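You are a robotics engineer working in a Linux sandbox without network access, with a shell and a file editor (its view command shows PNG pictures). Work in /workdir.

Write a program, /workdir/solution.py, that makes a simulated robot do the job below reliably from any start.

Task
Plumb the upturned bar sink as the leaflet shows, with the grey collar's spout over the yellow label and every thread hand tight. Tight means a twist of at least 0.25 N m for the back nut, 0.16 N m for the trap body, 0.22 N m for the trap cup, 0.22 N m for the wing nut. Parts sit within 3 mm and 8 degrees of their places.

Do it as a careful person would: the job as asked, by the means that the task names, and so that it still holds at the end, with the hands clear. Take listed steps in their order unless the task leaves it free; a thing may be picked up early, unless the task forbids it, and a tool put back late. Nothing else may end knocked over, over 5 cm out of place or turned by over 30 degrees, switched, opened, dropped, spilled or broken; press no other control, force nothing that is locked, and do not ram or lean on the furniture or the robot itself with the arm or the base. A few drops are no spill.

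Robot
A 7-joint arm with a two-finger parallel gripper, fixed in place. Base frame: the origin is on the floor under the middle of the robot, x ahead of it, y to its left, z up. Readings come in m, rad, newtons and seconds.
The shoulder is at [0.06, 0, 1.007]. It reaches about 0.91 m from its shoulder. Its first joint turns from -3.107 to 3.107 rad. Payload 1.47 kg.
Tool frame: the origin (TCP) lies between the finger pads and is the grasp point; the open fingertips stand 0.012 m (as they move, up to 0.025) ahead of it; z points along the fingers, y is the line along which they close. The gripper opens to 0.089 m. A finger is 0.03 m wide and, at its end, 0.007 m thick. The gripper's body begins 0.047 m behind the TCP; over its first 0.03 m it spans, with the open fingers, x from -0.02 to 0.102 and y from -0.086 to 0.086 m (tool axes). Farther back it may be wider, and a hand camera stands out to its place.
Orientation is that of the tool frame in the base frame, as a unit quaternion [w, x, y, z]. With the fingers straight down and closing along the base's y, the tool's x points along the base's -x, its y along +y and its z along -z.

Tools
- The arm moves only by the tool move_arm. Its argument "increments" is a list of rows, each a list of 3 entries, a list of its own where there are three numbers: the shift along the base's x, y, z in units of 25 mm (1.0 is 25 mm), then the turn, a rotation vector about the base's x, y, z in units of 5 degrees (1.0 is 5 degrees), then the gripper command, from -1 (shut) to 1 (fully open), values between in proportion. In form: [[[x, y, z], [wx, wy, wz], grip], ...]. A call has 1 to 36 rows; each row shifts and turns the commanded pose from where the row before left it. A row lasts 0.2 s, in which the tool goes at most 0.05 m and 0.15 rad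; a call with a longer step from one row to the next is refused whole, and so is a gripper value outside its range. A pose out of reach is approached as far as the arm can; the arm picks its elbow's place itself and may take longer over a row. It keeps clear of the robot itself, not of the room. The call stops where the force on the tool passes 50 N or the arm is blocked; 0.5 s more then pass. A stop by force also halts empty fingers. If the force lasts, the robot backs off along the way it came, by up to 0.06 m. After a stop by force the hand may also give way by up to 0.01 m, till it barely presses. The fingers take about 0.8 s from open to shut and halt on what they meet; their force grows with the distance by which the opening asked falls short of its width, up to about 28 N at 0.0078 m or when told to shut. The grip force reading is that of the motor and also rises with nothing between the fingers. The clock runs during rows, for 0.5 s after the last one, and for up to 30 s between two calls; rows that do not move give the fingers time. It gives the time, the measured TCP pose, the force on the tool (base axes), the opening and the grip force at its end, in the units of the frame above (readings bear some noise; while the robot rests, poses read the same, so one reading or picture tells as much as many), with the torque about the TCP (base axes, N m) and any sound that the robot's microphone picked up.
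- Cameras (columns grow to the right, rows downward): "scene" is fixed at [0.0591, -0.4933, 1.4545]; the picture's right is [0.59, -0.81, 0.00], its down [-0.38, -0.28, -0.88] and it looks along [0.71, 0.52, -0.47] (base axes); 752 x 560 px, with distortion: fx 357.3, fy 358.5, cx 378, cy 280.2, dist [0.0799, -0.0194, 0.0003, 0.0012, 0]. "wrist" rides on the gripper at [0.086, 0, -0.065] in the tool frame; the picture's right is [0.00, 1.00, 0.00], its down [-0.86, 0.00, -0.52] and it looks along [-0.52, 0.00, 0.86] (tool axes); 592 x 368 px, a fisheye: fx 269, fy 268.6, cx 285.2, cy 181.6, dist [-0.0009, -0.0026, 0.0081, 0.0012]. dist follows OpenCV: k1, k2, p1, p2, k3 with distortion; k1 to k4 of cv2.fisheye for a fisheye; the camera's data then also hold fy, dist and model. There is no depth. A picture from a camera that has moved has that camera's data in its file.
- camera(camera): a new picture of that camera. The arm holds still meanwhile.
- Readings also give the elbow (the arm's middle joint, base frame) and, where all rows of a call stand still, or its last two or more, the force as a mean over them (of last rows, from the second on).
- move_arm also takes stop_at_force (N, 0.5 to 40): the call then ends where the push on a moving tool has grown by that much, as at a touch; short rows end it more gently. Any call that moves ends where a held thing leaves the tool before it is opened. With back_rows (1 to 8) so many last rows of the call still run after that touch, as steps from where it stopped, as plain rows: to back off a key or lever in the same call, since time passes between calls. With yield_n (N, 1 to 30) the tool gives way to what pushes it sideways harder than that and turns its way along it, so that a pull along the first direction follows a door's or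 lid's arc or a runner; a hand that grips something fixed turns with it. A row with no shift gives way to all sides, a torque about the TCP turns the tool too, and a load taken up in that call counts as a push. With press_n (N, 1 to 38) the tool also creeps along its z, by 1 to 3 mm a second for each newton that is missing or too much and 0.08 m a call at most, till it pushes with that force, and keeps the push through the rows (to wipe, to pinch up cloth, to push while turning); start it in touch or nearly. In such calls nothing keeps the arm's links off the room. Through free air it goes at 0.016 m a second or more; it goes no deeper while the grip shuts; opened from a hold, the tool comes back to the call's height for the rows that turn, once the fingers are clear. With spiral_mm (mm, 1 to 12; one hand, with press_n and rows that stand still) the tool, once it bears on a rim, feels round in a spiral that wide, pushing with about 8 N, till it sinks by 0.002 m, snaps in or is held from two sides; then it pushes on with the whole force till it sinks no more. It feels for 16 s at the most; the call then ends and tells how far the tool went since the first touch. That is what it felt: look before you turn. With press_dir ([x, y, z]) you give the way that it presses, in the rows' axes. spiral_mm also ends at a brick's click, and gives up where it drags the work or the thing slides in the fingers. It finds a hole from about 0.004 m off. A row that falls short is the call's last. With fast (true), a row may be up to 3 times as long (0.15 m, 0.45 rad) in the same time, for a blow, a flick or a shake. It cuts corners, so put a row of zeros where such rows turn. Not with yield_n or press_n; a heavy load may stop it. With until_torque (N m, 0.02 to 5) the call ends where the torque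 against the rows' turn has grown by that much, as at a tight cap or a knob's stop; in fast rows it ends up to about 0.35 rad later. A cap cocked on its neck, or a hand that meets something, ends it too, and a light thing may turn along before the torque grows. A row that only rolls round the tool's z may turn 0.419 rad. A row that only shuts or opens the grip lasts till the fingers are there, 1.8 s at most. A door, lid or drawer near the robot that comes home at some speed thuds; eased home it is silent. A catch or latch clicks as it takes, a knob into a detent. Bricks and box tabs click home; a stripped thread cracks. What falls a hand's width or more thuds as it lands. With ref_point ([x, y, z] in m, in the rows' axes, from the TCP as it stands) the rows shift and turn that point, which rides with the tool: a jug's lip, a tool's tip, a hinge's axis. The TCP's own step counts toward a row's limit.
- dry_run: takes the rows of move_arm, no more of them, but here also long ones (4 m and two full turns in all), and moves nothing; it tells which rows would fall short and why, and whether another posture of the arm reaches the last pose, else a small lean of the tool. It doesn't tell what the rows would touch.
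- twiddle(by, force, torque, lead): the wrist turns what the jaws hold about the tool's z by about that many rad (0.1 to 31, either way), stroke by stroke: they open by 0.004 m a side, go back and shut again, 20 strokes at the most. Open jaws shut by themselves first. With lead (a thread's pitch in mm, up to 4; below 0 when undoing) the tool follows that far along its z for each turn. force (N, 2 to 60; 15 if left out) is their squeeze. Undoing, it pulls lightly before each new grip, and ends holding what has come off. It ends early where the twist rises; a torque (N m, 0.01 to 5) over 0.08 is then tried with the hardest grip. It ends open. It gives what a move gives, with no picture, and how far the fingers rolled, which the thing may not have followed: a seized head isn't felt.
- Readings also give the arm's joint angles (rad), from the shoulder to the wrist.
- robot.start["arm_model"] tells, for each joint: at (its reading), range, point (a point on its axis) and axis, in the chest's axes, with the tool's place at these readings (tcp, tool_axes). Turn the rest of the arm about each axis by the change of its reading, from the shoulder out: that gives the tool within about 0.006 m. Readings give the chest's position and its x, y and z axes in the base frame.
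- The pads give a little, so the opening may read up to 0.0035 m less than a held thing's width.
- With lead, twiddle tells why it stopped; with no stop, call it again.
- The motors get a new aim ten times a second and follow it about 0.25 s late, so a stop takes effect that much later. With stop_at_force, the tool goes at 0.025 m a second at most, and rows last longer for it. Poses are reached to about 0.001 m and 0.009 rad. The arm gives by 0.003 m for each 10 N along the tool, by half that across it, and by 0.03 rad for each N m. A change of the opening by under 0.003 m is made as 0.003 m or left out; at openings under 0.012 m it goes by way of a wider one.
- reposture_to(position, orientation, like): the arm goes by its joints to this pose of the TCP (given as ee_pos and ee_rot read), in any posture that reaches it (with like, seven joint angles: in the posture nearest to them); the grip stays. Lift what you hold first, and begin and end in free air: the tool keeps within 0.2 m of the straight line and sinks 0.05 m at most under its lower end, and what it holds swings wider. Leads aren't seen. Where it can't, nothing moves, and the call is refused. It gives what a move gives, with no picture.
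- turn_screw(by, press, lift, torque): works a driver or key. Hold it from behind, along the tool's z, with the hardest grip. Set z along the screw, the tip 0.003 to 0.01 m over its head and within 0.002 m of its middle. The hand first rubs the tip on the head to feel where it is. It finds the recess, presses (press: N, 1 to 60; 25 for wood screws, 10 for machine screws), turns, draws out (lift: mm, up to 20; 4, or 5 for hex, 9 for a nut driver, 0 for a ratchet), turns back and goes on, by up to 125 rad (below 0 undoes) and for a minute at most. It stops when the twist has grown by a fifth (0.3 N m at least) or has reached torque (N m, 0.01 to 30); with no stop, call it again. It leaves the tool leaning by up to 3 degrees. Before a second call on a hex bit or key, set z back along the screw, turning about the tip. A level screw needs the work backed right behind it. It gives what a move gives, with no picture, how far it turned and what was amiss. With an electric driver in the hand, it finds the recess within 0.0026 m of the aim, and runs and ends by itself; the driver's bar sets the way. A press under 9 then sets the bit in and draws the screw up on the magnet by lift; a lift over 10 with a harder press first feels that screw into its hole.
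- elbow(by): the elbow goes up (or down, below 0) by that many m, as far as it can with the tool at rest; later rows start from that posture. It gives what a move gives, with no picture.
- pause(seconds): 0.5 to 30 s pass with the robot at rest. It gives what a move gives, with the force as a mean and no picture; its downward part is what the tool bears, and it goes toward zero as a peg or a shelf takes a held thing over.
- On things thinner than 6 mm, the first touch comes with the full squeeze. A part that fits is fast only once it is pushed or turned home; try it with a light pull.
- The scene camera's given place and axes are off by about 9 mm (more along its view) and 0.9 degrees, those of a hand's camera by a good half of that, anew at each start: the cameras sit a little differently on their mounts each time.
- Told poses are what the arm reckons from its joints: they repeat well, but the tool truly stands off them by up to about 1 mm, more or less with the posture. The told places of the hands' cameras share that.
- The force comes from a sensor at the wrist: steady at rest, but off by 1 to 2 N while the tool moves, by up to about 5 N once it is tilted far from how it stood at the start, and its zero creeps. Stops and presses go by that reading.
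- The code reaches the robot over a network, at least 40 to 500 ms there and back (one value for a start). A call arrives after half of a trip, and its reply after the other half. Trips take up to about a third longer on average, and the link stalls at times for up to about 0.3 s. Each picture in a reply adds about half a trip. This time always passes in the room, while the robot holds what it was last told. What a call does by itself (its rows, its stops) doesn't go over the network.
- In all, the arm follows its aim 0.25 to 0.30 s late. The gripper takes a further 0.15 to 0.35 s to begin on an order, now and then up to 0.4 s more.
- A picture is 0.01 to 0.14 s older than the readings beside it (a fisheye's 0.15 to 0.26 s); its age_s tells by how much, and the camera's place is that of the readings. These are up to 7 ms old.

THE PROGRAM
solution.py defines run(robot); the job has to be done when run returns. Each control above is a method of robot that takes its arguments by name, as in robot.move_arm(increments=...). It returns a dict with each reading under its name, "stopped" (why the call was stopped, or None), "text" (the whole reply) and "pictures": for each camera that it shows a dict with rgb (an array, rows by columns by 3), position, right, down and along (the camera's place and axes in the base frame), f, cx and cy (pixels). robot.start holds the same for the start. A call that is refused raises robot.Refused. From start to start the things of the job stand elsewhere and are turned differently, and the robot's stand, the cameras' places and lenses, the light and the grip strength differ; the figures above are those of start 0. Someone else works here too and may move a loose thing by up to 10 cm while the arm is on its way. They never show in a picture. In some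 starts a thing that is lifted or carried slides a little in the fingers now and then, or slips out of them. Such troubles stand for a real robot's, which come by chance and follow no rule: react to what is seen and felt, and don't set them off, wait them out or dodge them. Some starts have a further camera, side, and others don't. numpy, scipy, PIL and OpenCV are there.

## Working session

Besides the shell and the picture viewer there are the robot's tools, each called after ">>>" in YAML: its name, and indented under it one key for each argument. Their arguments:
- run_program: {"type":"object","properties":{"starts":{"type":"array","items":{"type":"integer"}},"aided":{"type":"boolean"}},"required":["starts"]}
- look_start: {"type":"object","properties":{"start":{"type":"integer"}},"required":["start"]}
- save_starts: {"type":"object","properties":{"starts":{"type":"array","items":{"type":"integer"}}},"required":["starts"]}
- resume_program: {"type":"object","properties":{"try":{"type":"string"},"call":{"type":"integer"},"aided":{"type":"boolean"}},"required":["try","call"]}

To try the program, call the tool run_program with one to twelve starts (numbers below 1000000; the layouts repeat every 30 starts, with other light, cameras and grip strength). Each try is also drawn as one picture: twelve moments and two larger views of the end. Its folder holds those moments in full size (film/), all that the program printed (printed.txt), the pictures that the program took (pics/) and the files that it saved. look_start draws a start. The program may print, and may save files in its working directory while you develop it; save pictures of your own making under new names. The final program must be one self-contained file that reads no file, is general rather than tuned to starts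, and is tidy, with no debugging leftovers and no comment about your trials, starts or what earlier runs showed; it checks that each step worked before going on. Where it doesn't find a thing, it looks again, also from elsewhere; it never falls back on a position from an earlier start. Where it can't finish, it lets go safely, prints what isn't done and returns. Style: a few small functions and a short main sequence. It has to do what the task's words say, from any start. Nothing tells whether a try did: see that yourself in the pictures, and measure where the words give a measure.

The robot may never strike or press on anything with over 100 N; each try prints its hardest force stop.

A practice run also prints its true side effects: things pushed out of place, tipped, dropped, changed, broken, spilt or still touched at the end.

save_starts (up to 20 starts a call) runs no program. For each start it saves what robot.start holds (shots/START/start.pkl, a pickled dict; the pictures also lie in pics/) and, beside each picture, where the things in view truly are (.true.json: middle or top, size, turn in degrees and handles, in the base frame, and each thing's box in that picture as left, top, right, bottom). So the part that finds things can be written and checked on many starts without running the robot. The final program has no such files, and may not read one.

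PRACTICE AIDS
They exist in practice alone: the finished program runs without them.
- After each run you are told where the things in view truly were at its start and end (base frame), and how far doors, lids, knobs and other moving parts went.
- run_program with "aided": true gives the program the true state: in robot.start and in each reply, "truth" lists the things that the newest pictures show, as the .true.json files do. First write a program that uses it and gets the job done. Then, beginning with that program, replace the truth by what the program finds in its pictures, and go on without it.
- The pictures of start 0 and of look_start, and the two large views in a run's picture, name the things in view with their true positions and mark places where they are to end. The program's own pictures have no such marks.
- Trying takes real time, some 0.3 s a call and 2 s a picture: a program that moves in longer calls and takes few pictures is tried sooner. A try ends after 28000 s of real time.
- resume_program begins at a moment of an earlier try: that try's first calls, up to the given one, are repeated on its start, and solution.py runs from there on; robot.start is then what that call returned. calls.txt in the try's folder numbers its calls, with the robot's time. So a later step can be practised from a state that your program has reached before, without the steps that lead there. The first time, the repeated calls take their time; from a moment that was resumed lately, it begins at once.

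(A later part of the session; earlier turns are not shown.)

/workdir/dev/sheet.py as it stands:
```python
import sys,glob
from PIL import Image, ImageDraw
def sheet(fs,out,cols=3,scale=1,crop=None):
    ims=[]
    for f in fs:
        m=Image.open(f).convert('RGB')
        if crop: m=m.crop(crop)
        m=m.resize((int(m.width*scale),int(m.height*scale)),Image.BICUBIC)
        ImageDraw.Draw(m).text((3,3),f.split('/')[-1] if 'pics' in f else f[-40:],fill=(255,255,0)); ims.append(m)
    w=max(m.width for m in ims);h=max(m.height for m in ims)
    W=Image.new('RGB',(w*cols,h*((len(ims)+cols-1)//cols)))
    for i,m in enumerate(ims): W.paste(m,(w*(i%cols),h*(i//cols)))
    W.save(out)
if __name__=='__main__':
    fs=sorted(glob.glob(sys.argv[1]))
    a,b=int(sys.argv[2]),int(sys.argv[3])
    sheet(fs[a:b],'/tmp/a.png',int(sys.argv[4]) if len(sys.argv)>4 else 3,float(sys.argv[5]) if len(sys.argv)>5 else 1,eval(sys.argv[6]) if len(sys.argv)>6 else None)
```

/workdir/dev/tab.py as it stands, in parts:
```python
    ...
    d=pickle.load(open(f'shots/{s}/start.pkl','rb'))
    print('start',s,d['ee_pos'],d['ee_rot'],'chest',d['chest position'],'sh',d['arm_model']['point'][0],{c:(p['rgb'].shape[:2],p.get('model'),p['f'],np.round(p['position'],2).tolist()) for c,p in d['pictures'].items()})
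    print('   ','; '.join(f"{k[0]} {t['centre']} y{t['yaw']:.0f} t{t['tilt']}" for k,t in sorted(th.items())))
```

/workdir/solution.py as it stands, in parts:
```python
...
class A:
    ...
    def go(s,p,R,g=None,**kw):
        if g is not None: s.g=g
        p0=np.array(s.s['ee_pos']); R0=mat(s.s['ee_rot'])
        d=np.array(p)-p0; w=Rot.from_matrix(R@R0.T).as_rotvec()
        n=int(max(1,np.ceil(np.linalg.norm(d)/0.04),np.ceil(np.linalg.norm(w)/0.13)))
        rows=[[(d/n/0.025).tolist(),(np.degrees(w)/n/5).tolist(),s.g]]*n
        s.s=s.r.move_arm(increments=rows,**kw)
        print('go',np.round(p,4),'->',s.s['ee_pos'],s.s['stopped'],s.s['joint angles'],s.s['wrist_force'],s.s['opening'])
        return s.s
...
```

View /tmp/a.png

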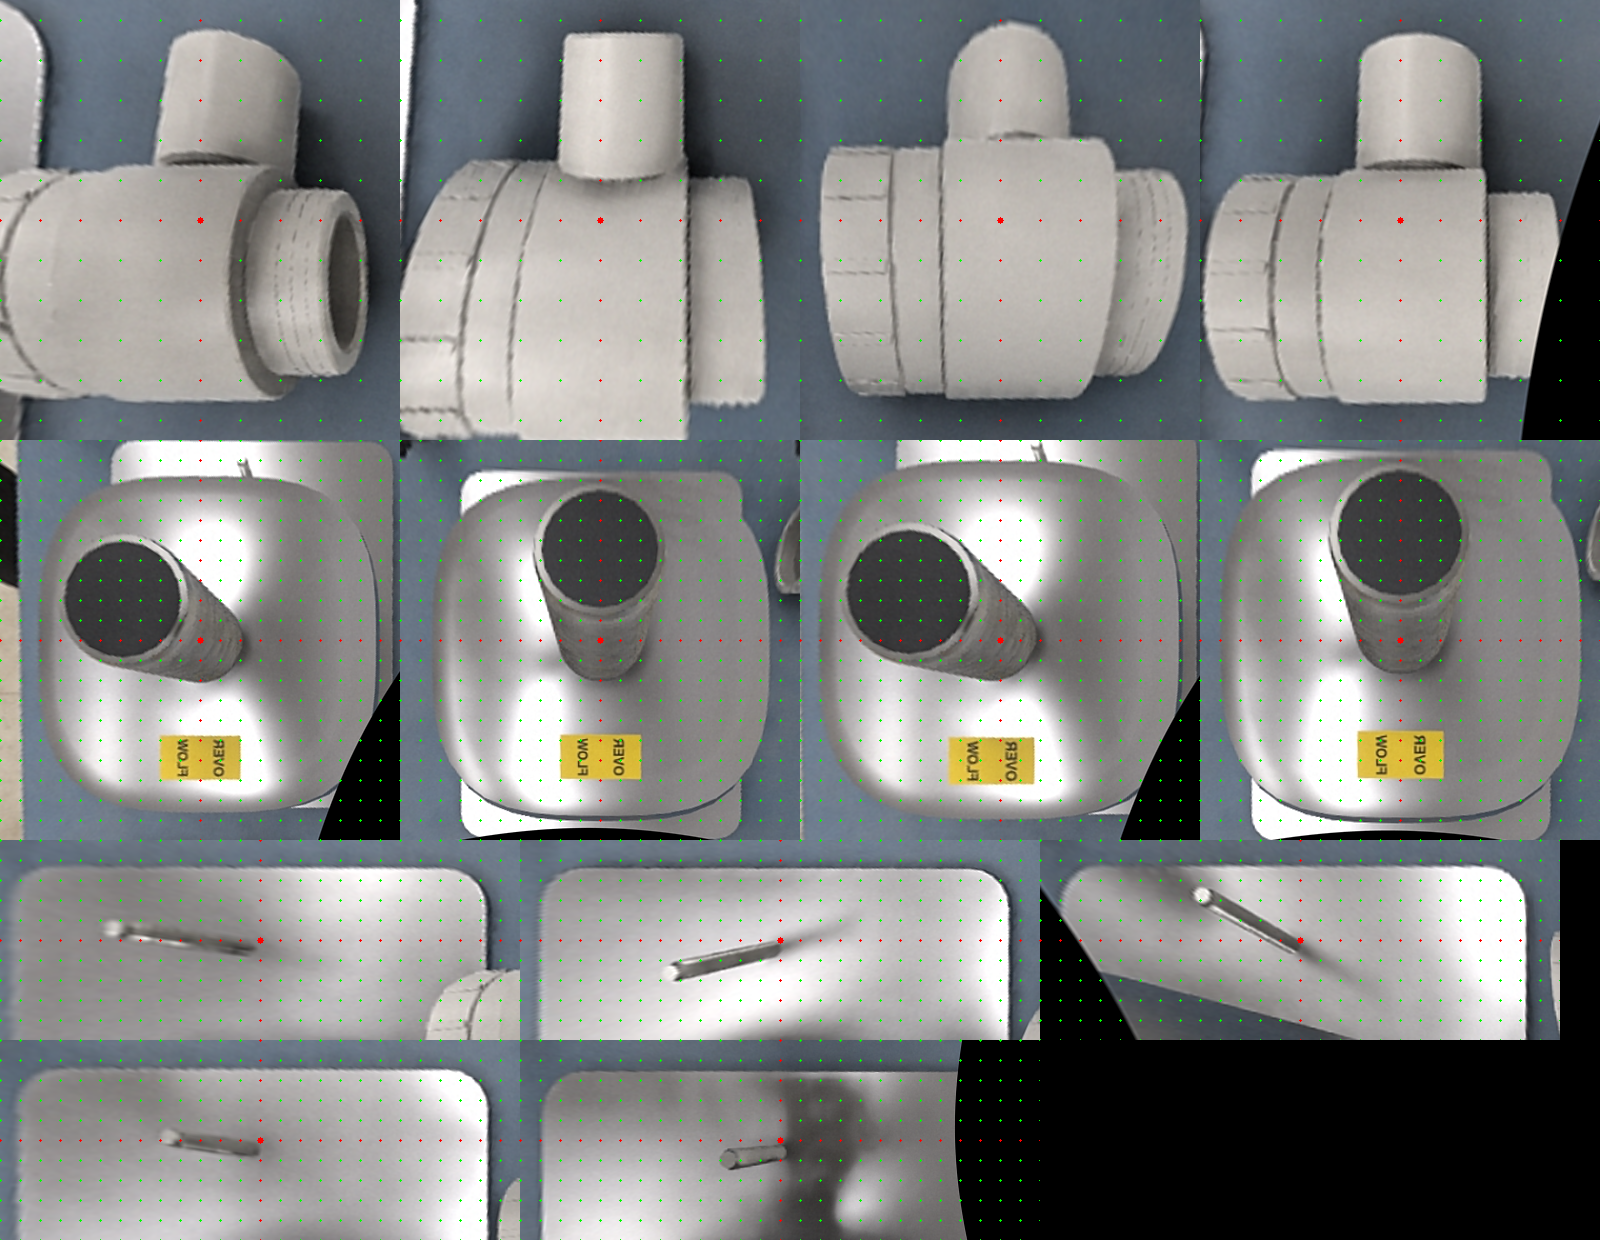

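```bash
cd /workdir; cat > dev/base.py <<'E'
import numpy as np
from scipy.spatial.transform import Rotation as Rot
def quat(R):
    x,y,z,w=Rot.from_matrix(R).as_quat(); return [w,x,y,z]
def mat(q): return Rot.from_quat([q[1],q[2],q[3],q[0]]).as_matrix()
def down(yaw):
    c,s=np.cos(yaw),np.sin(yaw); return np.array([[c,s,0],[s,-c,0],[0,0,-1.]])
def tip(w): return np.sqrt(0.055**2-(w/2-0.009)**2)-0.0297
class A:
    def __init__(s,robot,w=0.0888):
        s.r=robot; s.s=robot.start; s.w=w; s.sync()
    def sync(s): s.p=np.array(s.s['ee_pos']); s.R=mat(s.s['ee_rot'])
    def show(s,tag):
        r=s.s; R=mat(r['ee_rot'])
        print(f"{tag} t={r['time']} p={r['ee_pos']} yaw={np.arctan2(R[1,0],R[0,0]):.3f} F={r['wrist_force']} T={r['torque']} o={r['opening']} g={r['grip_force']} j7={r['joint angles'][6]}",(r['stopped'] or '')[:100],*[l for l in r['text'].split('\n') if l.split(':')[0] not in ('time','ee_pos','ee_rot','wrist_force','torque','opening','grip_force','joint angles','elbow','chest position','chest axes','joints allow a turn about the tool\'s z of') and l!=r['stopped']])
    def rows(s,d,w,n,hold=0,tag='',**kw):
        g=float(np.clip(s.w/0.0444-1,-1,1))
        rows=[[(np.array(d)/n/0.025).tolist(),(np.degrees(w)/n/5).tolist(),g]]*n+[[[0,0,0],[0,0,0],g]]*hold
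        s.s=s.r.move_arm(increments=rows,**kw)
        s.p=s.p+d; s.R=Rot.from_rotvec(w).as_matrix()@s.R
        if s.s['stopped'] or 'press_n' in kw or 'yield_n' in kw: s.sync()
        if tag: s.show(tag)
        return s.s
    def go(s,p,R=None,w=None,step=0.04,tag='',hold=0,**kw):
        if w is not None: s.w=w
        if R is None: R=s.R
        d=np.array(p)-s.p; w=Rot.from_matrix(R@s.R.T).as_rotvec()
        n=int(max(1,np.ceil(np.linalg.norm(d)/step),np.ceil(np.linalg.norm(w)/0.13)))
        return s.rows(d,w,min(n,36-hold),hold,tag,**kw)
    def z(s,z,**kw): return s.go([*s.p[:2],z],**kw)
    def fine(s,n=3):
        p,R=s.p.copy(),s.R.copy()
        for i in range(n):
            e=p-s.s['ee_pos']; w=Rot.from_matrix(R@mat(s.s['ee_rot']).T).as_rotvec()
            print('  err',np.round(e*1000,1),np.round(w*1000))
            if np.linalg.norm(e[:2])<0.00025: break
            s.rows(e,w,1,1)
        s.p,s.R=p,R
    def grip(s,w,tag='grip'): s.w=w; return s.rows(np.zeros(3),np.zeros(3),1,2,tag)
    def rep(s,p,R,like=None):
        kw={} if like is None else dict(like=list(like))
        s.s=s.r.reposture_to(position=list(map(float,p)),orientation=quat(R),**kw); s.p=np.array(p,float); s.R=R
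    def pic(s): return s.r.camera(camera='wrist')
    def truth(s,*names):
        for t in s.r.camera(camera='wrist').get('truth',[]):
            if t['name'] in names: print('   TRUTH',t['name'],t['centre'],t['yaw'],t['tilt'],t['size'])
    def via(s,p,yaw,z=0.95,w=None):
        if s.p[2]<z: s.z(z)
        y0=np.arctan2(s.R[1,0],s.R[0,0])
        if abs(yaw-y0)>2.5: s.go([*(s.p[:2]+p[:2])/2,z],down((y0+yaw)/2),w)
        s.go([p[0],p[1],z],down(yaw),w); s.go(p,step=0.025)
E
cp dev/base.py solution.py; cat >> solution.py <<'E'
def run(robot):
    a=A(robot)
    a.rep([0.45,0.2,1.0],down(0),[0.4,-0.3,0,1.8,0,1.5,0.4])
    stud=np.array([0.4763,0.1277])
    a.via([0.476,0.4596,0.80],1.555,w=0.054); a.fine()
    a.z(0.754+tip(0.042),step=0.01); a.pic()
    a.grip(0.040); a.pic()
    a.z(0.80,step=0.01,tag='up'); a.truth('blue washer')
    a.via([*stud,0.805],-1.545); a.fine(); a.truth('blue washer')
    a.z(0.743+tip(0.042),step=0.002,stop_at_force=4,tag='down'); a.truth('blue washer')
    a.grip(0.054); a.z(0.81,step=0.01); a.truth('blue washer','bar sink')
    a.via([0.6089,-0.0935,0.80],-1.0,w=0.056,z=0.88); a.fine()
    a.z(0.742+tip(0.044),step=0.01); a.grip(0.036); a.pic()
    a.z(0.80,step=0.01,tag='up'); a.truth('clamp disc')
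    a.via([*stud,0.805],-1.545,z=0.85); a.fine(); a.truth('clamp disc')
    a.z(0.743+tip(0.042),step=0.002,stop_at_force=4,tag='down'); a.truth('clamp disc')
    a.grip(0.056); a.z(0.81,step=0.01); a.truth('blue washer','bar sink','clamp disc')
    a.via([0.479,-0.0475,0.80],np.radians(82-180),w=0.034,z=0.85); a.fine(); a.pic()
    a.z(0.743+tip(0.02),step=0.01); a.grip(0.0); a.pic()
    a.z(0.80,step=0.01,tag='up'); a.truth('wing nut')
    a.via([*stud,0.81],-1.545,z=0.83); a.fine(); a.truth('wing nut')
    a.z(0.77,step=0.002,stop_at_force=4,tag='down'); a.truth('wing nut')
E
```

```text
(no output)
```

>>> run_program:
  starts: [1]
  aided: true

```text
start 1: the program ran to its end; ended at 90 s after 67 calls; force stops 0; side effects: stopper nut is still touched; picture: runs/007_start1/film.png
truly, at the start (base frame, m): bar sink middle [0.474, 0.238, 0.818], turned -89.0 degrees; black gasket middle [0.402, 0.537, 0.758], turned -91.0 degrees; overflow collar middle [0.52, 0.653, 0.749], turned -38.0 degrees; black gasket middle [0.4, 0.461, 0.758], turned -91.0 degrees; dip tube middle [0.329, 0.042, 0.777], turned -28.0 degrees; red seal middle [0.478, 0.535, 0.758], turned -91.0 degrees; blue washer middle [0.476, 0.459, 0.758], turned -91.0 degrees; clamp disc middle [0.608, -0.094, 0.744], turned -147.0 degrees; back nut middle [0.41, 0.627, 0.746], turned -99.0 degrees; trap body middle [0.653, 0.155, 0.765], turned -93.0 degrees; trap cup middle [0.782, 0.008, 0.768], turned 150.0 degrees; wing nut middle [0.479, -0.048, 0.75], turned 82.0 degrees
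truly, at the end (base frame, m): bar sink middle [0.474, 0.238, 0.818], turned -89.0 degrees; black gasket middle [0.402, 0.537, 0.758], turned -91.0 degrees; overflow collar middle [0.52, 0.653, 0.749], turned -38.0 degrees; black gasket middle [0.4, 0.461, 0.758], turned -91.0 degrees; dip tube middle [0.329, 0.042, 0.777], turned -28.0 degrees; red seal middle [0.478, 0.535, 0.758], turned -91.0 degrees; blue washer middle [0.476, 0.128, 0.746], turned 91.0 degrees; clamp disc middle [0.476, 0.128, 0.752], turned -178.0 degrees; back nut middle [0.41, 0.627, 0.746], turned -99.0 degrees; trap body middle [0.653, 0.155, 0.765], turned -93.0 degrees; trap cup middle [0.782, 0.008, 0.768], turned 150.0 degrees; wing nut middle [0.476, 0.127, 0.783], turned 91.0 degrees; seal rest middle [0.439, 0.498, 0.748], turned -91.0 degrees; waste leaflet middle [0.858, 0.294, 0.873], turned -95.0 degrees
mmanded pose now lies
   TRUTH blue washer [0.477, 0.128, 0.774] 91.0 1 [0.042, 0.042, 0.004]
grip t=35.2 p=[0.4768, 0.1278, 0.7947] yaw=-1.545 F=[0.4, 0.0, -0.2] T=[0.0, 0.06, 0.01] o=0.0536 g=0.0 j7=1.819  mean force: [0.17, -0.03, -0.14]
   TRUTH bar sink [0.474, 0.238, 0.818] -89.0 0 [0.3, 0.23, 0.156]
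   TRUTH blue washer [0.476, 0.128, 0.746] 91.0 0 [0.042, 0.042, 0.004]
  err [-0.8 -0.9 -0.9] [-2.  1. -1.]
  err [ 0.4 -0.2  0.4] [-2.  1. -1.]
  err [ 0.3 -0.2  0.4] [-2.  1. -1.]
grip t=50.1 p=[0.6097, -0.0942, 0.766] yaw=-0.999 F=[-0.4, 0.5, 2.1] T=[0.02, 0.0, 0.0] o=0.044 g=21.0 j7=0.723  mean force: [0.04, -0.01, 0.41]
up t=51.9 p=[0.6092, -0.0944, 0.8] yaw=-1.002 F=[0.5, 0.2, -0.5] T=[-0.03, 0.07, -0.01] o=0.044 g=20.9 j7=0.737 
   TRUTH clamp disc [0.609, -0.094, 0.778] -147.0 0 [0.044, 0.044, 0.009]
  err [-0.8  0.8  0.1] [ 1. -1. -5.]
  err [0.1 0.1 0.3] [ 1. -1.  3.]
   TRUTH clamp disc [0.476, 0.128, 0.783] -178.0 0 [0.044, 0.044, 0.009]
down t=62.4 p=[0.4763, 0.1277, 0.7742] yaw=-1.548 F=[-0.2, 0.0, 0.5] T=[-0.01, 0.0, 0.01] o=0.044 g=20.7 j7=1.808 stopped in row 19: the force on the tool changed by as much as was asked; the commanded pose now lie
   TRUTH clamp disc [0.476, 0.128, 0.753] -178.0 0 [0.044, 0.044, 0.009]
grip t=64.5 p=[0.4764, 0.1277, 0.7742] yaw=-1.548 F=[0.1, 0.0, -0.2] T=[0.0, 0.01, 0.0] o=0.056 g=0.0 j7=1.808  mean force: [0.1, 0.0, 0.09]
   TRUTH bar sink [0.474, 0.238, 0.818] -89.0 0 [0.3, 0.23, 0.156]
   TRUTH blue washer [0.476, 0.128, 0.746] 91.0 0 [0.042, 0.042, 0.004]
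   TRUTH clamp disc [0.476, 0.128, 0.752] -178.0 0 [0.044, 0.044, 0.009]
  err [ 0.  -0.5 -0.3] [-3.  0.  2.]
  err [0.3 0.3 0.1] [-3.  0.  2.]
  err [0.4 0.2 0. ] [3. 5. 2.]
grip t=77.7 p=[0.4791, -0.0472, 0.7683] yaw=-1.702 F=[-0.3, 0.5, -0.4] T=[-0.06, -0.03, 0.01] o=0.018 g=27.7 j7=1.497  mean force: [-0.12, 0.16, 0.08]
up t=79.5 p=[0.4793, -0.0473, 0.7999] yaw=-1.702 F=[0.3, -0.1, -0.5] T=[0.01, 0.05, 0.0] o=0.018 g=27.7 j7=1.538 
   TRUTH wing nut [0.479, -0.048, 0.782] 82.0 0 [0.04, 0.018, 0.02]
  err [-0.1  0.3  0.2] [-1. -4. -8.]
  err [-0.6 -0.5  0.2] [6. 0. 3.]
  err [ 0.1  0.3 -0.9] [-3. -6.  0.]
   TRUTH wing nut [0.476, 0.127, 0.791] 91.0 1 [0.04, 0.018, 0.02]
down t=89.5 p=[0.4762, 0.1277, 0.8012] yaw=-1.547 F=[-0.4, 0.2, 0.5] T=[-0.03, 0.02, 0.0] o=0.018 g=27.9 j7=1.826 stopped in row 7: the force on the tool changed by as much as was asked; the commanded pose now lies
   TRUTH wing nut [0.476, 0.127, 0.783] 91.0 1 [0.04, 0.018, 0.02]
```

```bash
cd /workdir/dev; head -16 ../runs/007_start1/printed.txt | cut -c1-230;  python3 sheet.py '../runs/007_start1/pics/*wrist.png' 1 17 4 1.5 '(130,130,440,368)'
```

```text
  err [-1.2  0.  -0.7] [1. 4. 4.]
  err [1.2 0.4 1.4] [-6. -3. -4.]
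  err [-0.6  0.   0.2] [1. 1. 4.]
grip t=15.3 p=[0.476, 0.4596, 0.7786] yaw=1.557 F=[0.2, -0.1, -0.2] T=[0.01, 0.02, 0.0] o=0.042 g=4.7 j7=-0.599  mean force: [0.04, -0.06, -0.2]
up t=17.0 p=[0.4753, 0.4598, 0.8005] yaw=1.557 F=[0.2, -0.1, -0.3] T=[0.01, 0.03, -0.01] o=0.042 g=4.0 j7=-0.602 
   TRUTH blue washer [0.475, 0.459, 0.78] -91.0 1 [0.042, 0.042, 0.004]
  err [ 0.6 -0.3 -0.2] [-3. -0.  0.]
  err [-0.4 -0.2  0. ] [-4.  1.  0.]
  err [0.8 0.3 0.1] [3. 6. 0.]
   TRUTH blue washer [0.477, 0.128, 0.785] 91.0 0 [0.042, 0.042, 0.004]
down t=33.2 p=[0.4768, 0.1278, 0.7947] yaw=-1.545 F=[0.0, -0.3, -0.2] T=[0.02, 0.04, 0.0] o=0.042 g=4.5 j7=1.819 stopped in row 7: the force on the tool changed by as much as was asked; the commanded pose now lies
   TRUTH blue washer [0.477, 0.128, 0.774] 91.0 1 [0.042, 0.042, 0.004]
grip t=35.2 p=[0.4768, 0.1278, 0.7947] yaw=-1.545 F=[0.4, 0.0, -0.2] T=[0.0, 0.06, 0.01] o=0.0536 g=0.0 j7=1.819  mean force: [0.17, -0.03, -0.14]
   TRUTH bar sink [0.474, 0.238, 0.818] -89.0 0 [0.3, 0.23, 0.156]
   TRUTH blue washer [0.476, 0.128, 0.746] 91.0 0 [0.042, 0.042, 0.004]
  err [-0.8 -0.9 -0.9] [-2.  1. -1.]
```

View /tmp/a.png

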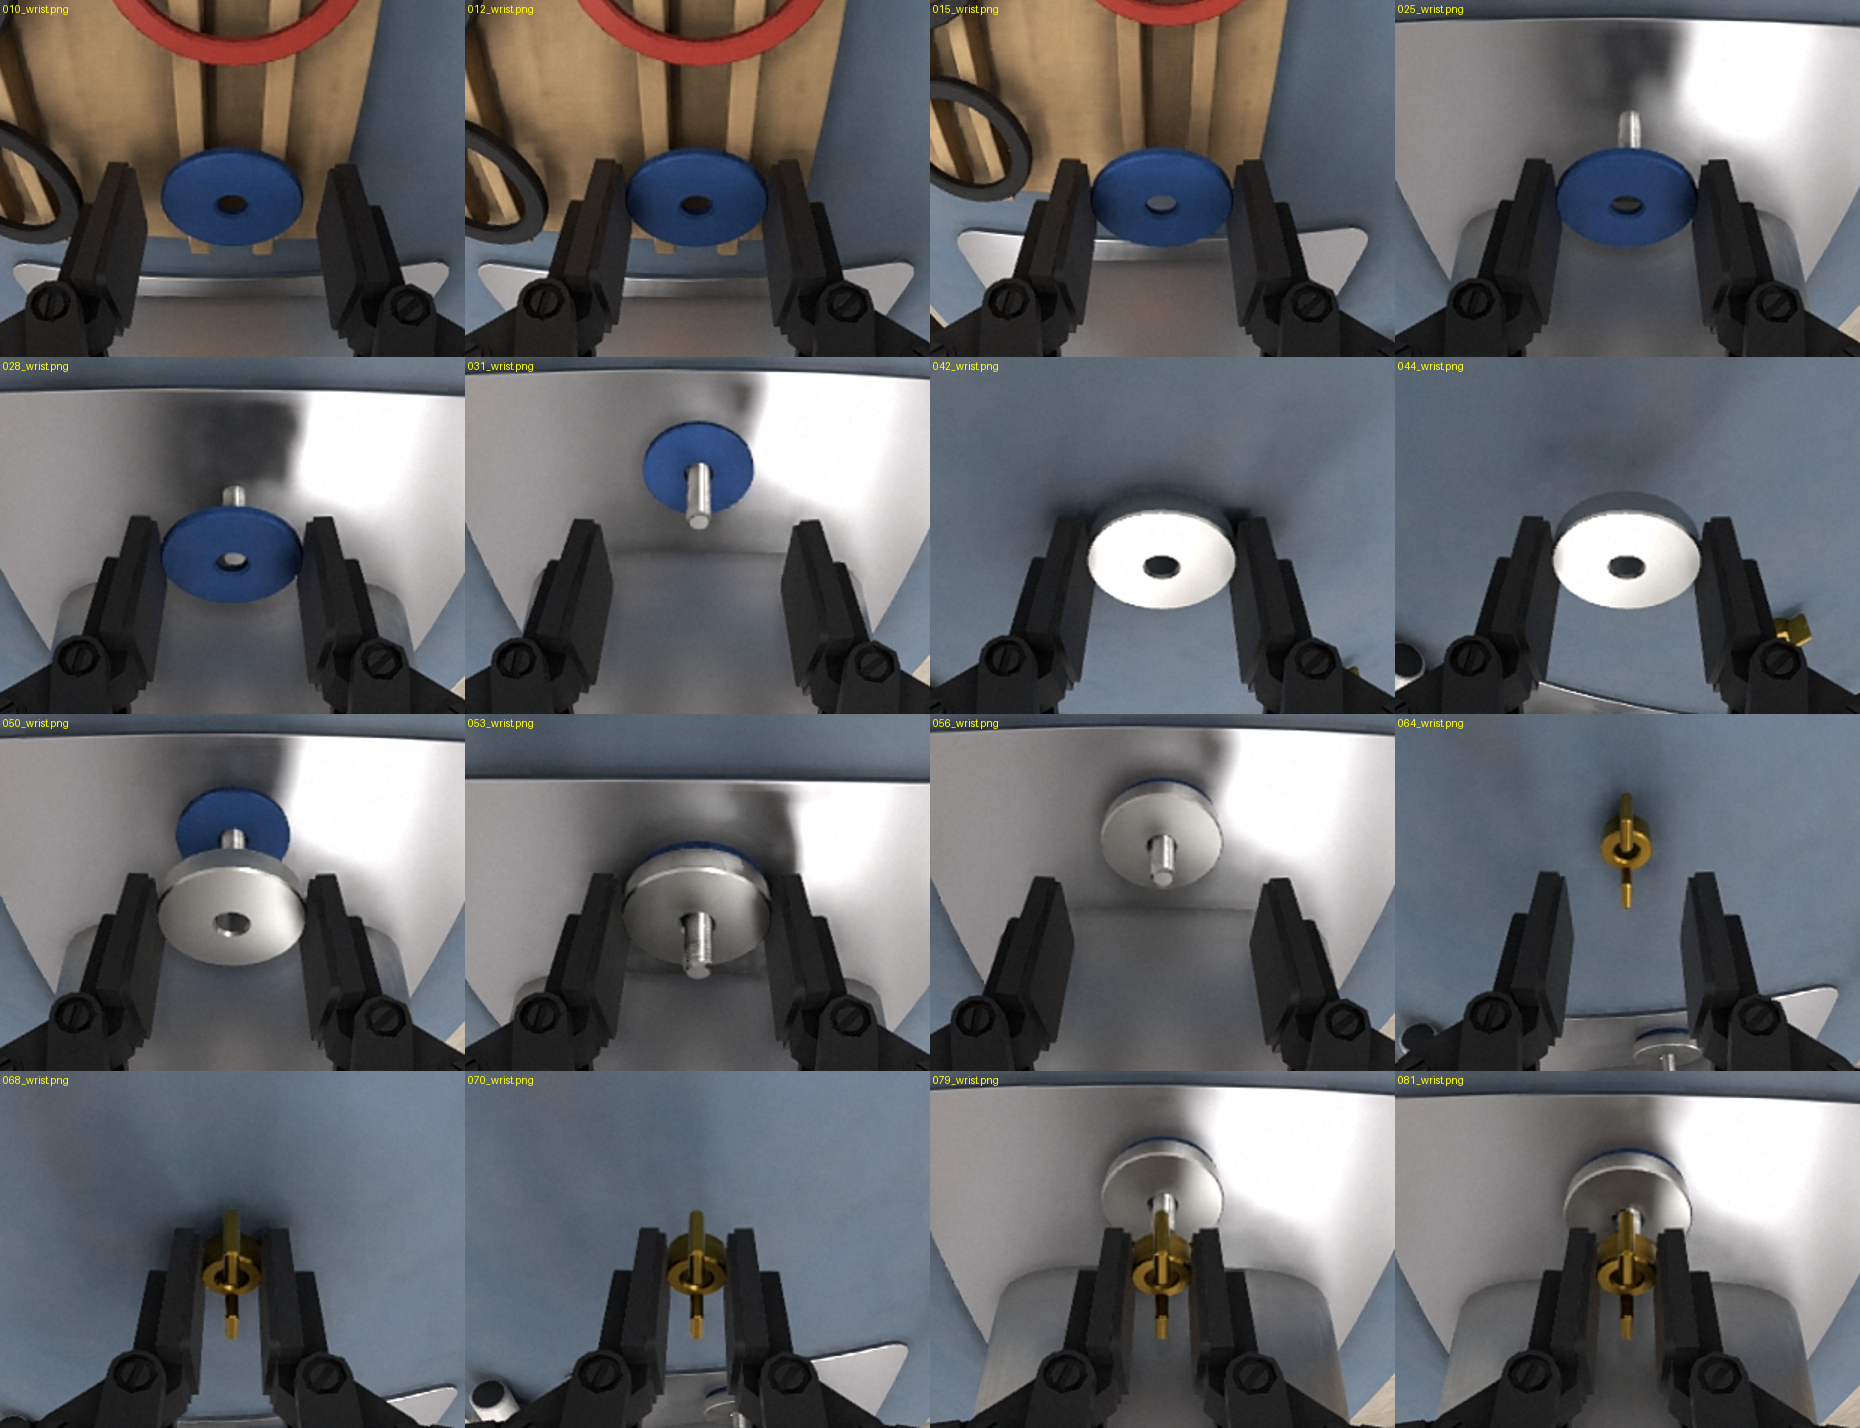

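```bash
cd /workdir; cp dev/base.py solution.py; cat >> solution.py <<'E'
def run(robot):
    a=A(robot,0.0)
    Z=np.array([0,0,1.]); O=np.zeros(3)
    for i in range(3):
        a.rows(O,Z*0.5,2,1,'ccw',press_n=4); a.truth('wing nut')
    for i in range(6):
        a.rows(O,-Z*np.pi/6,2,1,'cw',press_n=4); a.truth('wing nut')
    for k in range(3):
        a.grip(0.056); a.truth('wing nut')
        a.rows(O,Z*np.pi,8,1,'back'); a.grip(0.0); a.truth('wing nut')
        a.rows(O,-Z*np.pi,10,1,'cw',press_n=2,until_torque=0.15); a.truth('wing nut','bar sink')
E
```

```text
(no output)
```

>>> resume_program:
  try: "runs/007_start1"
  call: 67
  aided: true

```text
start 1: the program ran to its end; ended at 139 s after 39 calls; force stops 0; side effects: stopper nut is still touched; picture: runs/008_start1/film.png
truly, at the start (base frame, m): bar sink middle [0.474, 0.238, 0.818], turned -89.0 degrees; black gasket middle [0.402, 0.537, 0.758], turned -91.0 degrees; overflow collar middle [0.52, 0.653, 0.749], turned -38.0 degrees; black gasket middle [0.4, 0.461, 0.758], turned -91.0 degrees; dip tube middle [0.329, 0.042, 0.777], turned -28.0 degrees; red seal middle [0.478, 0.535, 0.758], turned -91.0 degrees; blue washer middle [0.476, 0.459, 0.758], turned -91.0 degrees; clamp disc middle [0.608, -0.094, 0.744], turned -147.0 degrees; back nut middle [0.41, 0.627, 0.746], turned -99.0 degrees; trap body middle [0.653, 0.155, 0.765], turned -93.0 degrees; trap cup middle [0.782, 0.008, 0.768], turned 150.0 degrees; wing nut middle [0.479, -0.048, 0.75], turned 82.0 degrees
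truly, at the end (base frame, m): bar sink middle [0.477, 0.23, 0.818], turned -93.0 degrees; black gasket middle [0.402, 0.537, 0.758], turned -91.0 degrees; overflow collar middle [0.52, 0.653, 0.749], turned -38.0 degrees; black gasket middle [0.4, 0.461, 0.758], turned -91.0 degrees; dip tube middle [0.329, 0.042, 0.777], turned -28.0 degrees; red seal middle [0.478, 0.535, 0.758], turned -91.0 degrees; blue washer middle [0.471, 0.12, 0.746], turned 87.0 degrees; clamp disc middle [0.471, 0.12, 0.752], turned 177.0 degrees; back nut middle [0.41, 0.627, 0.746], turned -99.0 degrees; trap body middle [0.653, 0.155, 0.765], turned -93.0 degrees; trap cup middle [0.782, 0.008, 0.768], turned 150.0 degrees; wing nut middle [0.471, 0.12, 0.772], turned -117.0 degrees; seal rest middle [0.439, 0.498, 0.748], turned -91.0 degrees; waste leaflet middle [0.858, 0.294, 0.873], turned -95.0 degrees
 o=0.0548 g=0.0 j7=3.051  mean force: [-0.86, -4.04, 1.12]
   TRUTH wing nut [0.478, 0.131, 0.774] -17.0 0 [0.04, 0.018, 0.02]
back t=109.5 p=[0.4771, 0.1275, 0.7935] yaw=-0.042 F=[1.3, -2.1, 2.9] T=[0.26, 0.05, -0.06] o=0.0556 g=0.0 j7=0.173 
grip t=111.6 p=[0.4755, 0.1307, 0.7929] yaw=-0.036 F=[-1.0, 3.4, 1.6] T=[0.14, 0.07, -0.03] o=0.0172 g=27.4 j7=0.18  mean force: [-0.63, 1.87, 2.45]
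   TRUTH wing nut [0.476, 0.131, 0.774] -17.0 0 [0.04, 0.018, 0.02]
cw t=115.1 p=[0.476, 0.1288, 0.7926] yaw=-2.836 F=[-1.2, -2.4, 2.9] T=[-0.05, 0.06, -0.02] o=0.0176 g=27.2 j7=2.779 stopped in row 11: the torque grew by the amount asked; the commanded pose is now the measured one
   TRUTH bar sink [0.476, 0.239, 0.818] -90.0 0 [0.3, 0.23, 0.156]
   TRUTH wing nut [0.477, 0.129, 0.773] -176.0 0 [0.04, 0.018, 0.02]
grip t=118.2 p=[0.4765, 0.1267, 0.7932] yaw=-2.836 F=[1.2, -3.5, 1.1] T=[0.2, 0.11, 0.0] o=0.0552 g=0.1 j7=2.801  mean force: [0.77, -2.0, 0.73]
   TRUTH wing nut [0.476, 0.13, 0.773] -176.0 0 [0.04, 0.018, 0.02]
back t=121.0 p=[0.4765, 0.1307, 0.7919] yaw=0.311 F=[-0.1, 0.1, 0.0] T=[-0.01, -0.02, 0.01] o=0.0556 g=0.1 j7=-0.096 
grip t=122.9 p=[0.4776, 0.134, 0.795] yaw=0.311 F=[0.9, 4.0, 3.4] T=[0.13, 0.09, -0.11] o=0.0172 g=27.6 j7=-0.096  mean force: [-0.02, 3.06, 2.59]
   TRUTH wing nut [0.465, 0.13, 0.773] -178.0 0 [0.04, 0.018, 0.02]
cw t=127.0 p=[0.476, 0.1325, 0.7943] yaw=-2.836 F=[0.5, 2.7, -1.1] T=[0.15, 0.07, 0.08] o=0.0172 g=27.8 j7=2.899 
   TRUTH bar sink [0.484, 0.247, 0.818] -88.0 0 [0.3, 0.23, 0.156]
   TRUTH wing nut [0.488, 0.137, 0.773] 3.0 0 [0.04, 0.018, 0.02]
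grip t=129.3 p=[0.4763, 0.1301, 0.7941] yaw=-2.836 F=[-0.1, 0.0, -0.1] T=[0.01, -0.02, 0.0] o=0.0564 g=0.0 j7=2.896  mean force: [0.18, 0.67, -0.28]
   TRUTH wing nut [0.488, 0.137, 0.773] 3.0 0 [0.04, 0.018, 0.02]
back t=132.1 p=[0.4761, 0.1306, 0.7939] yaw=0.313 F=[0.0, 0.1, -0.2] T=[-0.01, 0.0, 0.0] o=0.0564 g=0.0 j7=-0.063 
grip t=134.1 p=[0.4763, 0.128, 0.794] yaw=0.305 F=[-0.4, -4.0, 1.4] T=[-0.15, 0.0, -0.06] o=0.0284 g=27.6 j7=-0.058  mean force: [-0.24, -3.08, 1.05]
   TRUTH wing nut [0.489, 0.137, 0.773] 91.0 0 [0.04, 0.018, 0.02]
cw t=138.2 p=[0.4799, 0.1295, 0.7937] yaw=-2.338 F=[-0.3, 0.3, 1.5] T=[0.0, -0.03, -0.01] o=0.0176 g=27.7 j7=2.463 stopped in row 10: the torque grew by the amount asked; the commanded pose is now the measured one
   TRUTH bar sink [0.477, 0.23, 0.818] -93.0 0 [0.3, 0.23, 0.156]
   TRUTH wing nut [0.471, 0.12, 0.772] -117.0 0 [0.04, 0.018, 0.02]
```

```bash
cd /workdir/dev; head -22 ../runs/008_start1/printed.txt | cut -c1-200;  python3 sheet.py '../runs/008_start1/pics/*wrist.png' -18 -6 4 0.8; ls ../runs/008_start1/film
```

```text
ccw t=91.2 p=[0.4758, 0.1278, 0.798] yaw=-1.045 F=[-1.2, 1.1, -0.8] T=[-0.02, 0.05, 0.0] o=0.018 g=28.0 j7=1.326 
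   TRUTH wing nut [0.476, 0.127, 0.78] 120.0 1 [0.04, 0.018, 0.02]
ccw t=92.8 p=[0.4758, 0.128, 0.7928] yaw=-0.545 F=[-1.3, 0.1, -0.1] T=[-0.03, 0.0, 0.02] o=0.018 g=28.2 j7=0.834 
   TRUTH wing nut [0.476, 0.128, 0.774] 150.0 0 [0.04, 0.018, 0.02]
ccw t=94.4 p=[0.4776, 0.1272, 0.7925] yaw=-0.062 F=[-0.2, -3.4, 6.0] T=[0.63, 0.23, -0.45] o=0.018 g=27.6 j7=0.356 
   TRUTH wing nut [0.476, 0.128, 0.774] 153.0 0 [0.04, 0.018, 0.02]
cw t=96.1 p=[0.4774, 0.1268, 0.7923] yaw=-0.570 F=[1.4, -3.0, 2.9] T=[-0.04, 0.05, 0.03] o=0.0176 g=27.6 j7=0.862 
   TRUTH wing nut [0.476, 0.128, 0.774] 127.0 0 [0.04, 0.018, 0.02]
cw t=97.7 p=[0.4767, 0.1264, 0.7924] yaw=-1.094 F=[-0.6, -3.8, 4.1] T=[-0.07, 0.04, 0.03] o=0.0176 g=27.9 j7=1.382 
   TRUTH wing nut [0.476, 0.128, 0.774] 97.0 0 [0.04, 0.018, 0.02]
cw t=99.3 p=[0.4763, 0.1263, 0.792] yaw=-1.616 F=[-1.8, -3.0, 2.7] T=[-0.05, -0.02, 0.03] o=0.0176 g=27.9 j7=1.88 
   TRUTH wing nut [0.476, 0.128, 0.774] 68.0 0 [0.04, 0.018, 0.02]
cw t=100.9 p=[0.4756, 0.1268, 0.7921] yaw=-2.140 F=[-2.1, -3.1, 2.9] T=[0.0, 0.0, 0.04] o=0.0176 g=28.3 j7=2.396 
   TRUTH wing nut [0.476, 0.128, 0.774] 38.0 0 [0.04, 0.018, 0.02]
cw t=102.6 p=[0.4751, 0.1271, 0.792] yaw=-2.661 F=[-3.0, -1.8, 3.2] T=[-0.04, 0.03, 0.03] o=0.0176 g=27.9 j7=2.904 
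   TRUTH wing nut [0.476, 0.128, 0.774] 9.0 0 [0.04, 0.018, 0.02]
cw t=104.3 p=[0.4754, 0.1282, 0.7922] yaw=3.108 F=[-2.6, -1.5, -0.2] T=[0.82, -0.14, 0.3] o=0.0172 g=27.8 j7=3.044 
   TRUTH wing nut [0.477, 0.128, 0.774] -17.0 0 [0.04, 0.018, 0.02]
grip t=106.6 p=[0.4766, 0.1246, 0.7925] yaw=3.094 F=[-0.5, -5.9, 1.9] T=[0.38, 0.0, 0.06] o=0.0548 g=0.0 j7=3.051  mean force: [-0.86, -4.04, 1.12]
   TRUTH wing nut [0.478, 0.131, 0.774] -17.0 0 [0.04, 0.018, 0.02]
back t=109.5 p=[0.4771, 0.1275, 0.7935] yaw=-0.042 F=[1.3, -2.1, 2.9] T=[0.26, 0.05, -0.06] o=0.0556 g=0.0 j7=0.173 
grip t=111.6 p=[0.4755, 0.1307, 0.7929] yaw=-0.036 F=[-1.0, 3.4, 1.6] T=[0.14, 0.07, -0.03] o=0.0172 g=27.4 j7=0.18  mean force: [-0.63, 1.87, 2.45]
00_0s.png
01_12s.png
02_22s.png
03_33s.png
04_47s.png
05_62s.png
06_81s.png
07_91s.png
08_103s.png
09_115s.png
10_129s.png
11_139s.png
```

View /tmp/a.png

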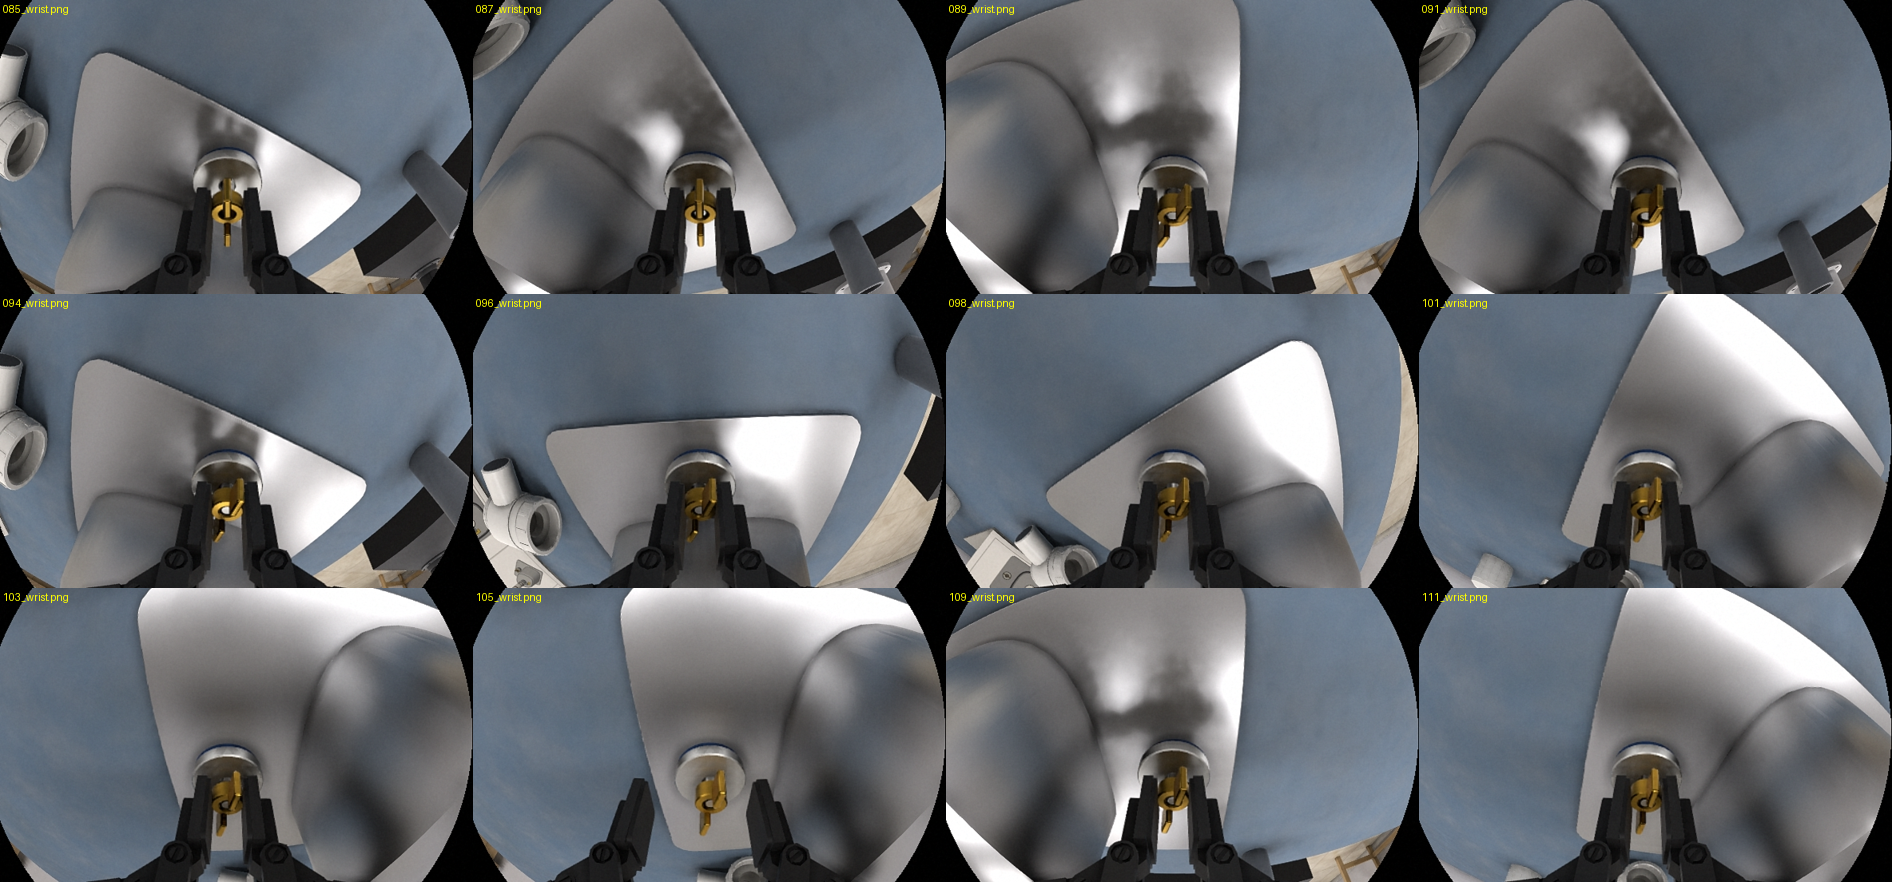

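```bash
cd /workdir; cp dev/base.py solution.py; cat >> solution.py <<'E'
def run(robot):
    a=A(robot,0.0)
    Z=np.array([0,0,1.]); O=np.zeros(3); stud=np.array([0.4763,0.1277])
    a.rows(O,O,8,0,'press',press_n=4); a.truth('wing nut')
    a.rows(O,-Z*1.1,4,1,'cw',press_n=3); a.truth('wing nut')
    z=a.p[2]+0.009; y0=-1.545-1.1+np.pi
    a.grip(0.026); a.z(z+0.014)
    for k in range(16):
        a.go([*stud,z+0.014],down(y0-1.5),w=0.016); a.go([*stud,z+0.014],down(y0)); a.go([*stud,z],step=0.007,tag='in')
        a.grip(0.0)
        r=a.rows(-Z*0.000625,-Z*np.pi,16,0,'cw',until_torque=0.08); a.truth('wing nut','bar sink')
        if r['stopped']: break
        z-=0.000625
        a.grip(0.016,''); a.z(z+0.014)
    for i in range(14):
        a.rows(O,-Z*0.04,1,2,'more')
        if abs(a.s['torque'][2])>0.36: break
    a.truth('wing nut','bar sink','blue washer','clamp disc')
    a.grip(0.016); a.z(0.83); a.truth('wing nut','bar sink')
    a.go([*stud,0.83],down(-1.5)); a.go([*stud,0.83],down(0)); a.go([*(stud+[0,-0.03]),0.83],down(1.596),w=0.0); 
    a.z(0.775,step=0.002,stop_at_force=3,tag='cam')
    a.z(0.83); a.go([*(stud+[0.03,0.0]),0.83])
    a.z(0.775,step=0.002,stop_at_force=3,tag='cam')
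E
```

```text
(no output)
```

>>> resume_program:
  try: "runs/007_start1"
  call: 67
  aided: true

```text
start 1: the program ran to its end; ended at 342 s after 117 calls; force stops 0; side effects: bar sink is still touched; picture: runs/009_start1/film.png
truly, at the start (base frame, m): bar sink middle [0.474, 0.238, 0.818], turned -89.0 degrees; black gasket middle [0.402, 0.537, 0.758], turned -91.0 degrees; overflow collar middle [0.52, 0.653, 0.749], turned -38.0 degrees; black gasket middle [0.4, 0.461, 0.758], turned -91.0 degrees; dip tube middle [0.329, 0.042, 0.777], turned -28.0 degrees; red seal middle [0.478, 0.535, 0.758], turned -91.0 degrees; blue washer middle [0.476, 0.459, 0.758], turned -91.0 degrees; clamp disc middle [0.608, -0.094, 0.744], turned -147.0 degrees; back nut middle [0.41, 0.627, 0.746], turned -99.0 degrees; trap body middle [0.653, 0.155, 0.765], turned -93.0 degrees; trap cup middle [0.782, 0.008, 0.768], turned 150.0 degrees; wing nut middle [0.479, -0.048, 0.75], turned 82.0 degrees
truly, at the end (base frame, m): bar sink middle [0.474, 0.238, 0.818], turned -89.0 degrees; black gasket middle [0.402, 0.537, 0.758], turned -91.0 degrees; overflow collar middle [0.52, 0.653, 0.749], turned -38.0 degrees; black gasket middle [0.4, 0.461, 0.758], turned -91.0 degrees; dip tube middle [0.329, 0.042, 0.777], turned -28.0 degrees; red seal middle [0.478, 0.535, 0.758], turned -91.0 degrees; clamp disc middle [0.476, 0.128, 0.752], turned -178.0 degrees; back nut middle [0.41, 0.627, 0.746], turned -99.0 degrees; trap body middle [0.653, 0.155, 0.765], turned -93.0 degrees; trap cup middle [0.782, 0.008, 0.768], turned 150.0 degrees; wing nut middle [0.476, 0.128, 0.767], turned -141.0 degrees; seal rest middle [0.439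, 0.498, 0.748], turned -91.0 degrees; waste leaflet middle [0.858, 0.294, 0.873], turned -95.0 degrees
064 F=[-0.1, 0.4, -0.1] T=[-0.04, 0.01, 0.03] o=0.004 g=25.8 j7=1.948  mean force: [-0.07, 0.63, -0.19]
more t=302.7 p=[0.4757, 0.1276, 0.7985] yaw=-2.103 F=[0.0, 0.3, 0.1] T=[-0.03, -0.04, 0.04] o=0.004 g=25.9 j7=1.983  mean force: [-0.14, 0.32, -0.14]
more t=304.1 p=[0.4757, 0.1276, 0.7985] yaw=-2.143 F=[0.2, 0.3, 0.1] T=[-0.07, -0.02, 0.04] o=0.004 g=25.4 j7=2.018  mean force: [0.17, 0.13, -0.01]
more t=305.4 p=[0.4756, 0.1276, 0.7985] yaw=-2.188 F=[0.3, 0.4, -0.3] T=[-0.07, 0.02, 0.05] o=0.004 g=26.3 j7=2.058  mean force: [0.31, 0.28, -0.15]
more t=306.7 p=[0.4757, 0.1276, 0.7985] yaw=-2.223 F=[-0.2, 0.2, -0.3] T=[-0.01, -0.05, 0.04] o=0.004 g=25.8 j7=2.087  mean force: [0.07, 0.35, -0.23]
more t=308.1 p=[0.4756, 0.1276, 0.7985] yaw=-2.262 F=[-0.3, 0.6, -0.1] T=[-0.07, -0.03, 0.03] o=0.004 g=25.7 j7=2.121  mean force: [0.08, 0.48, -0.2]
more t=309.4 p=[0.4756, 0.1276, 0.7985] yaw=-2.307 F=[0.1, 0.4, -0.3] T=[-0.07, -0.01, 0.04] o=0.004 g=26.0 j7=2.159  mean force: [-0.08, 0.22, -0.2]
more t=310.8 p=[0.4756, 0.1276, 0.7985] yaw=-2.344 F=[-0.1, 0.2, -0.3] T=[-0.07, -0.01, 0.04] o=0.004 g=26.0 j7=2.19  mean force: [0.14, 0.14, -0.11]
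more t=312.1 p=[0.4756, 0.1276, 0.7985] yaw=-2.382 F=[-0.1, 0.1, 0.1] T=[-0.01, -0.04, 0.05] o=0.004 g=26.4 j7=2.225  mean force: [-0.04, 0.3, -0.18]
more t=313.5 p=[0.4756, 0.1276, 0.7985] yaw=-2.424 F=[-0.5, 0.2, 0.0] T=[-0.03, -0.05, 0.04] o=0.004 g=25.8 j7=2.26  mean force: [-0.06, 0.33, -0.27]
more t=314.8 p=[0.4756, 0.1276, 0.7985] yaw=-2.465 F=[-0.2, 0.3, -0.3] T=[-0.05, -0.02, 0.05] o=0.004 g=26.0 j7=2.295  mean force: [-0.17, 0.41, -0.22]
   TRUTH bar sink [0.474, 0.238, 0.818] -89.0 0 [0.3, 0.23, 0.156]
   TRUTH blue washer [0.476, 0.128, 0.746] 91.0 0 [0.042, 0.042, 0.004]
   TRUTH clamp disc [0.476, 0.128, 0.752] -179.0 0 [0.044, 0.044, 0.009]
   TRUTH wing nut [0.476, 0.128, 0.767] -141.0 0 [0.04, 0.018, 0.02]
grip t=316.9 p=[0.4756, 0.1276, 0.7985] yaw=-2.465 F=[-0.2, 0.3, -0.2] T=[-0.05, -0.04, 0.0] o=0.016 g=0.0 j7=2.295  mean force: [-0.14, 0.37, -0.14]
   TRUTH bar sink [0.474, 0.238, 0.818] -89.0 0 [0.3, 0.23, 0.156]
   TRUTH wing nut [0.476, 0.128, 0.767] -141.0 0 [0.04, 0.018, 0.02]
cam t=333.0 p=[0.4767, 0.0975, 0.7815] yaw=1.591 F=[-0.2, 0.6, 0.3] T=[-0.07, -0.03, 0.01] o=0.0 g=22.8 j7=-1.578 stopped in row 27: the force on the tool changed by as much as was asked; the commanded pose now lie
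cam t=341.7 p=[0.506, 0.1281, 0.7746] yaw=1.593 F=[-0.8, 0.5, 1.8] T=[0.14, -0.05, 0.07] o=0.0 g=22.3 j7=-1.588
```

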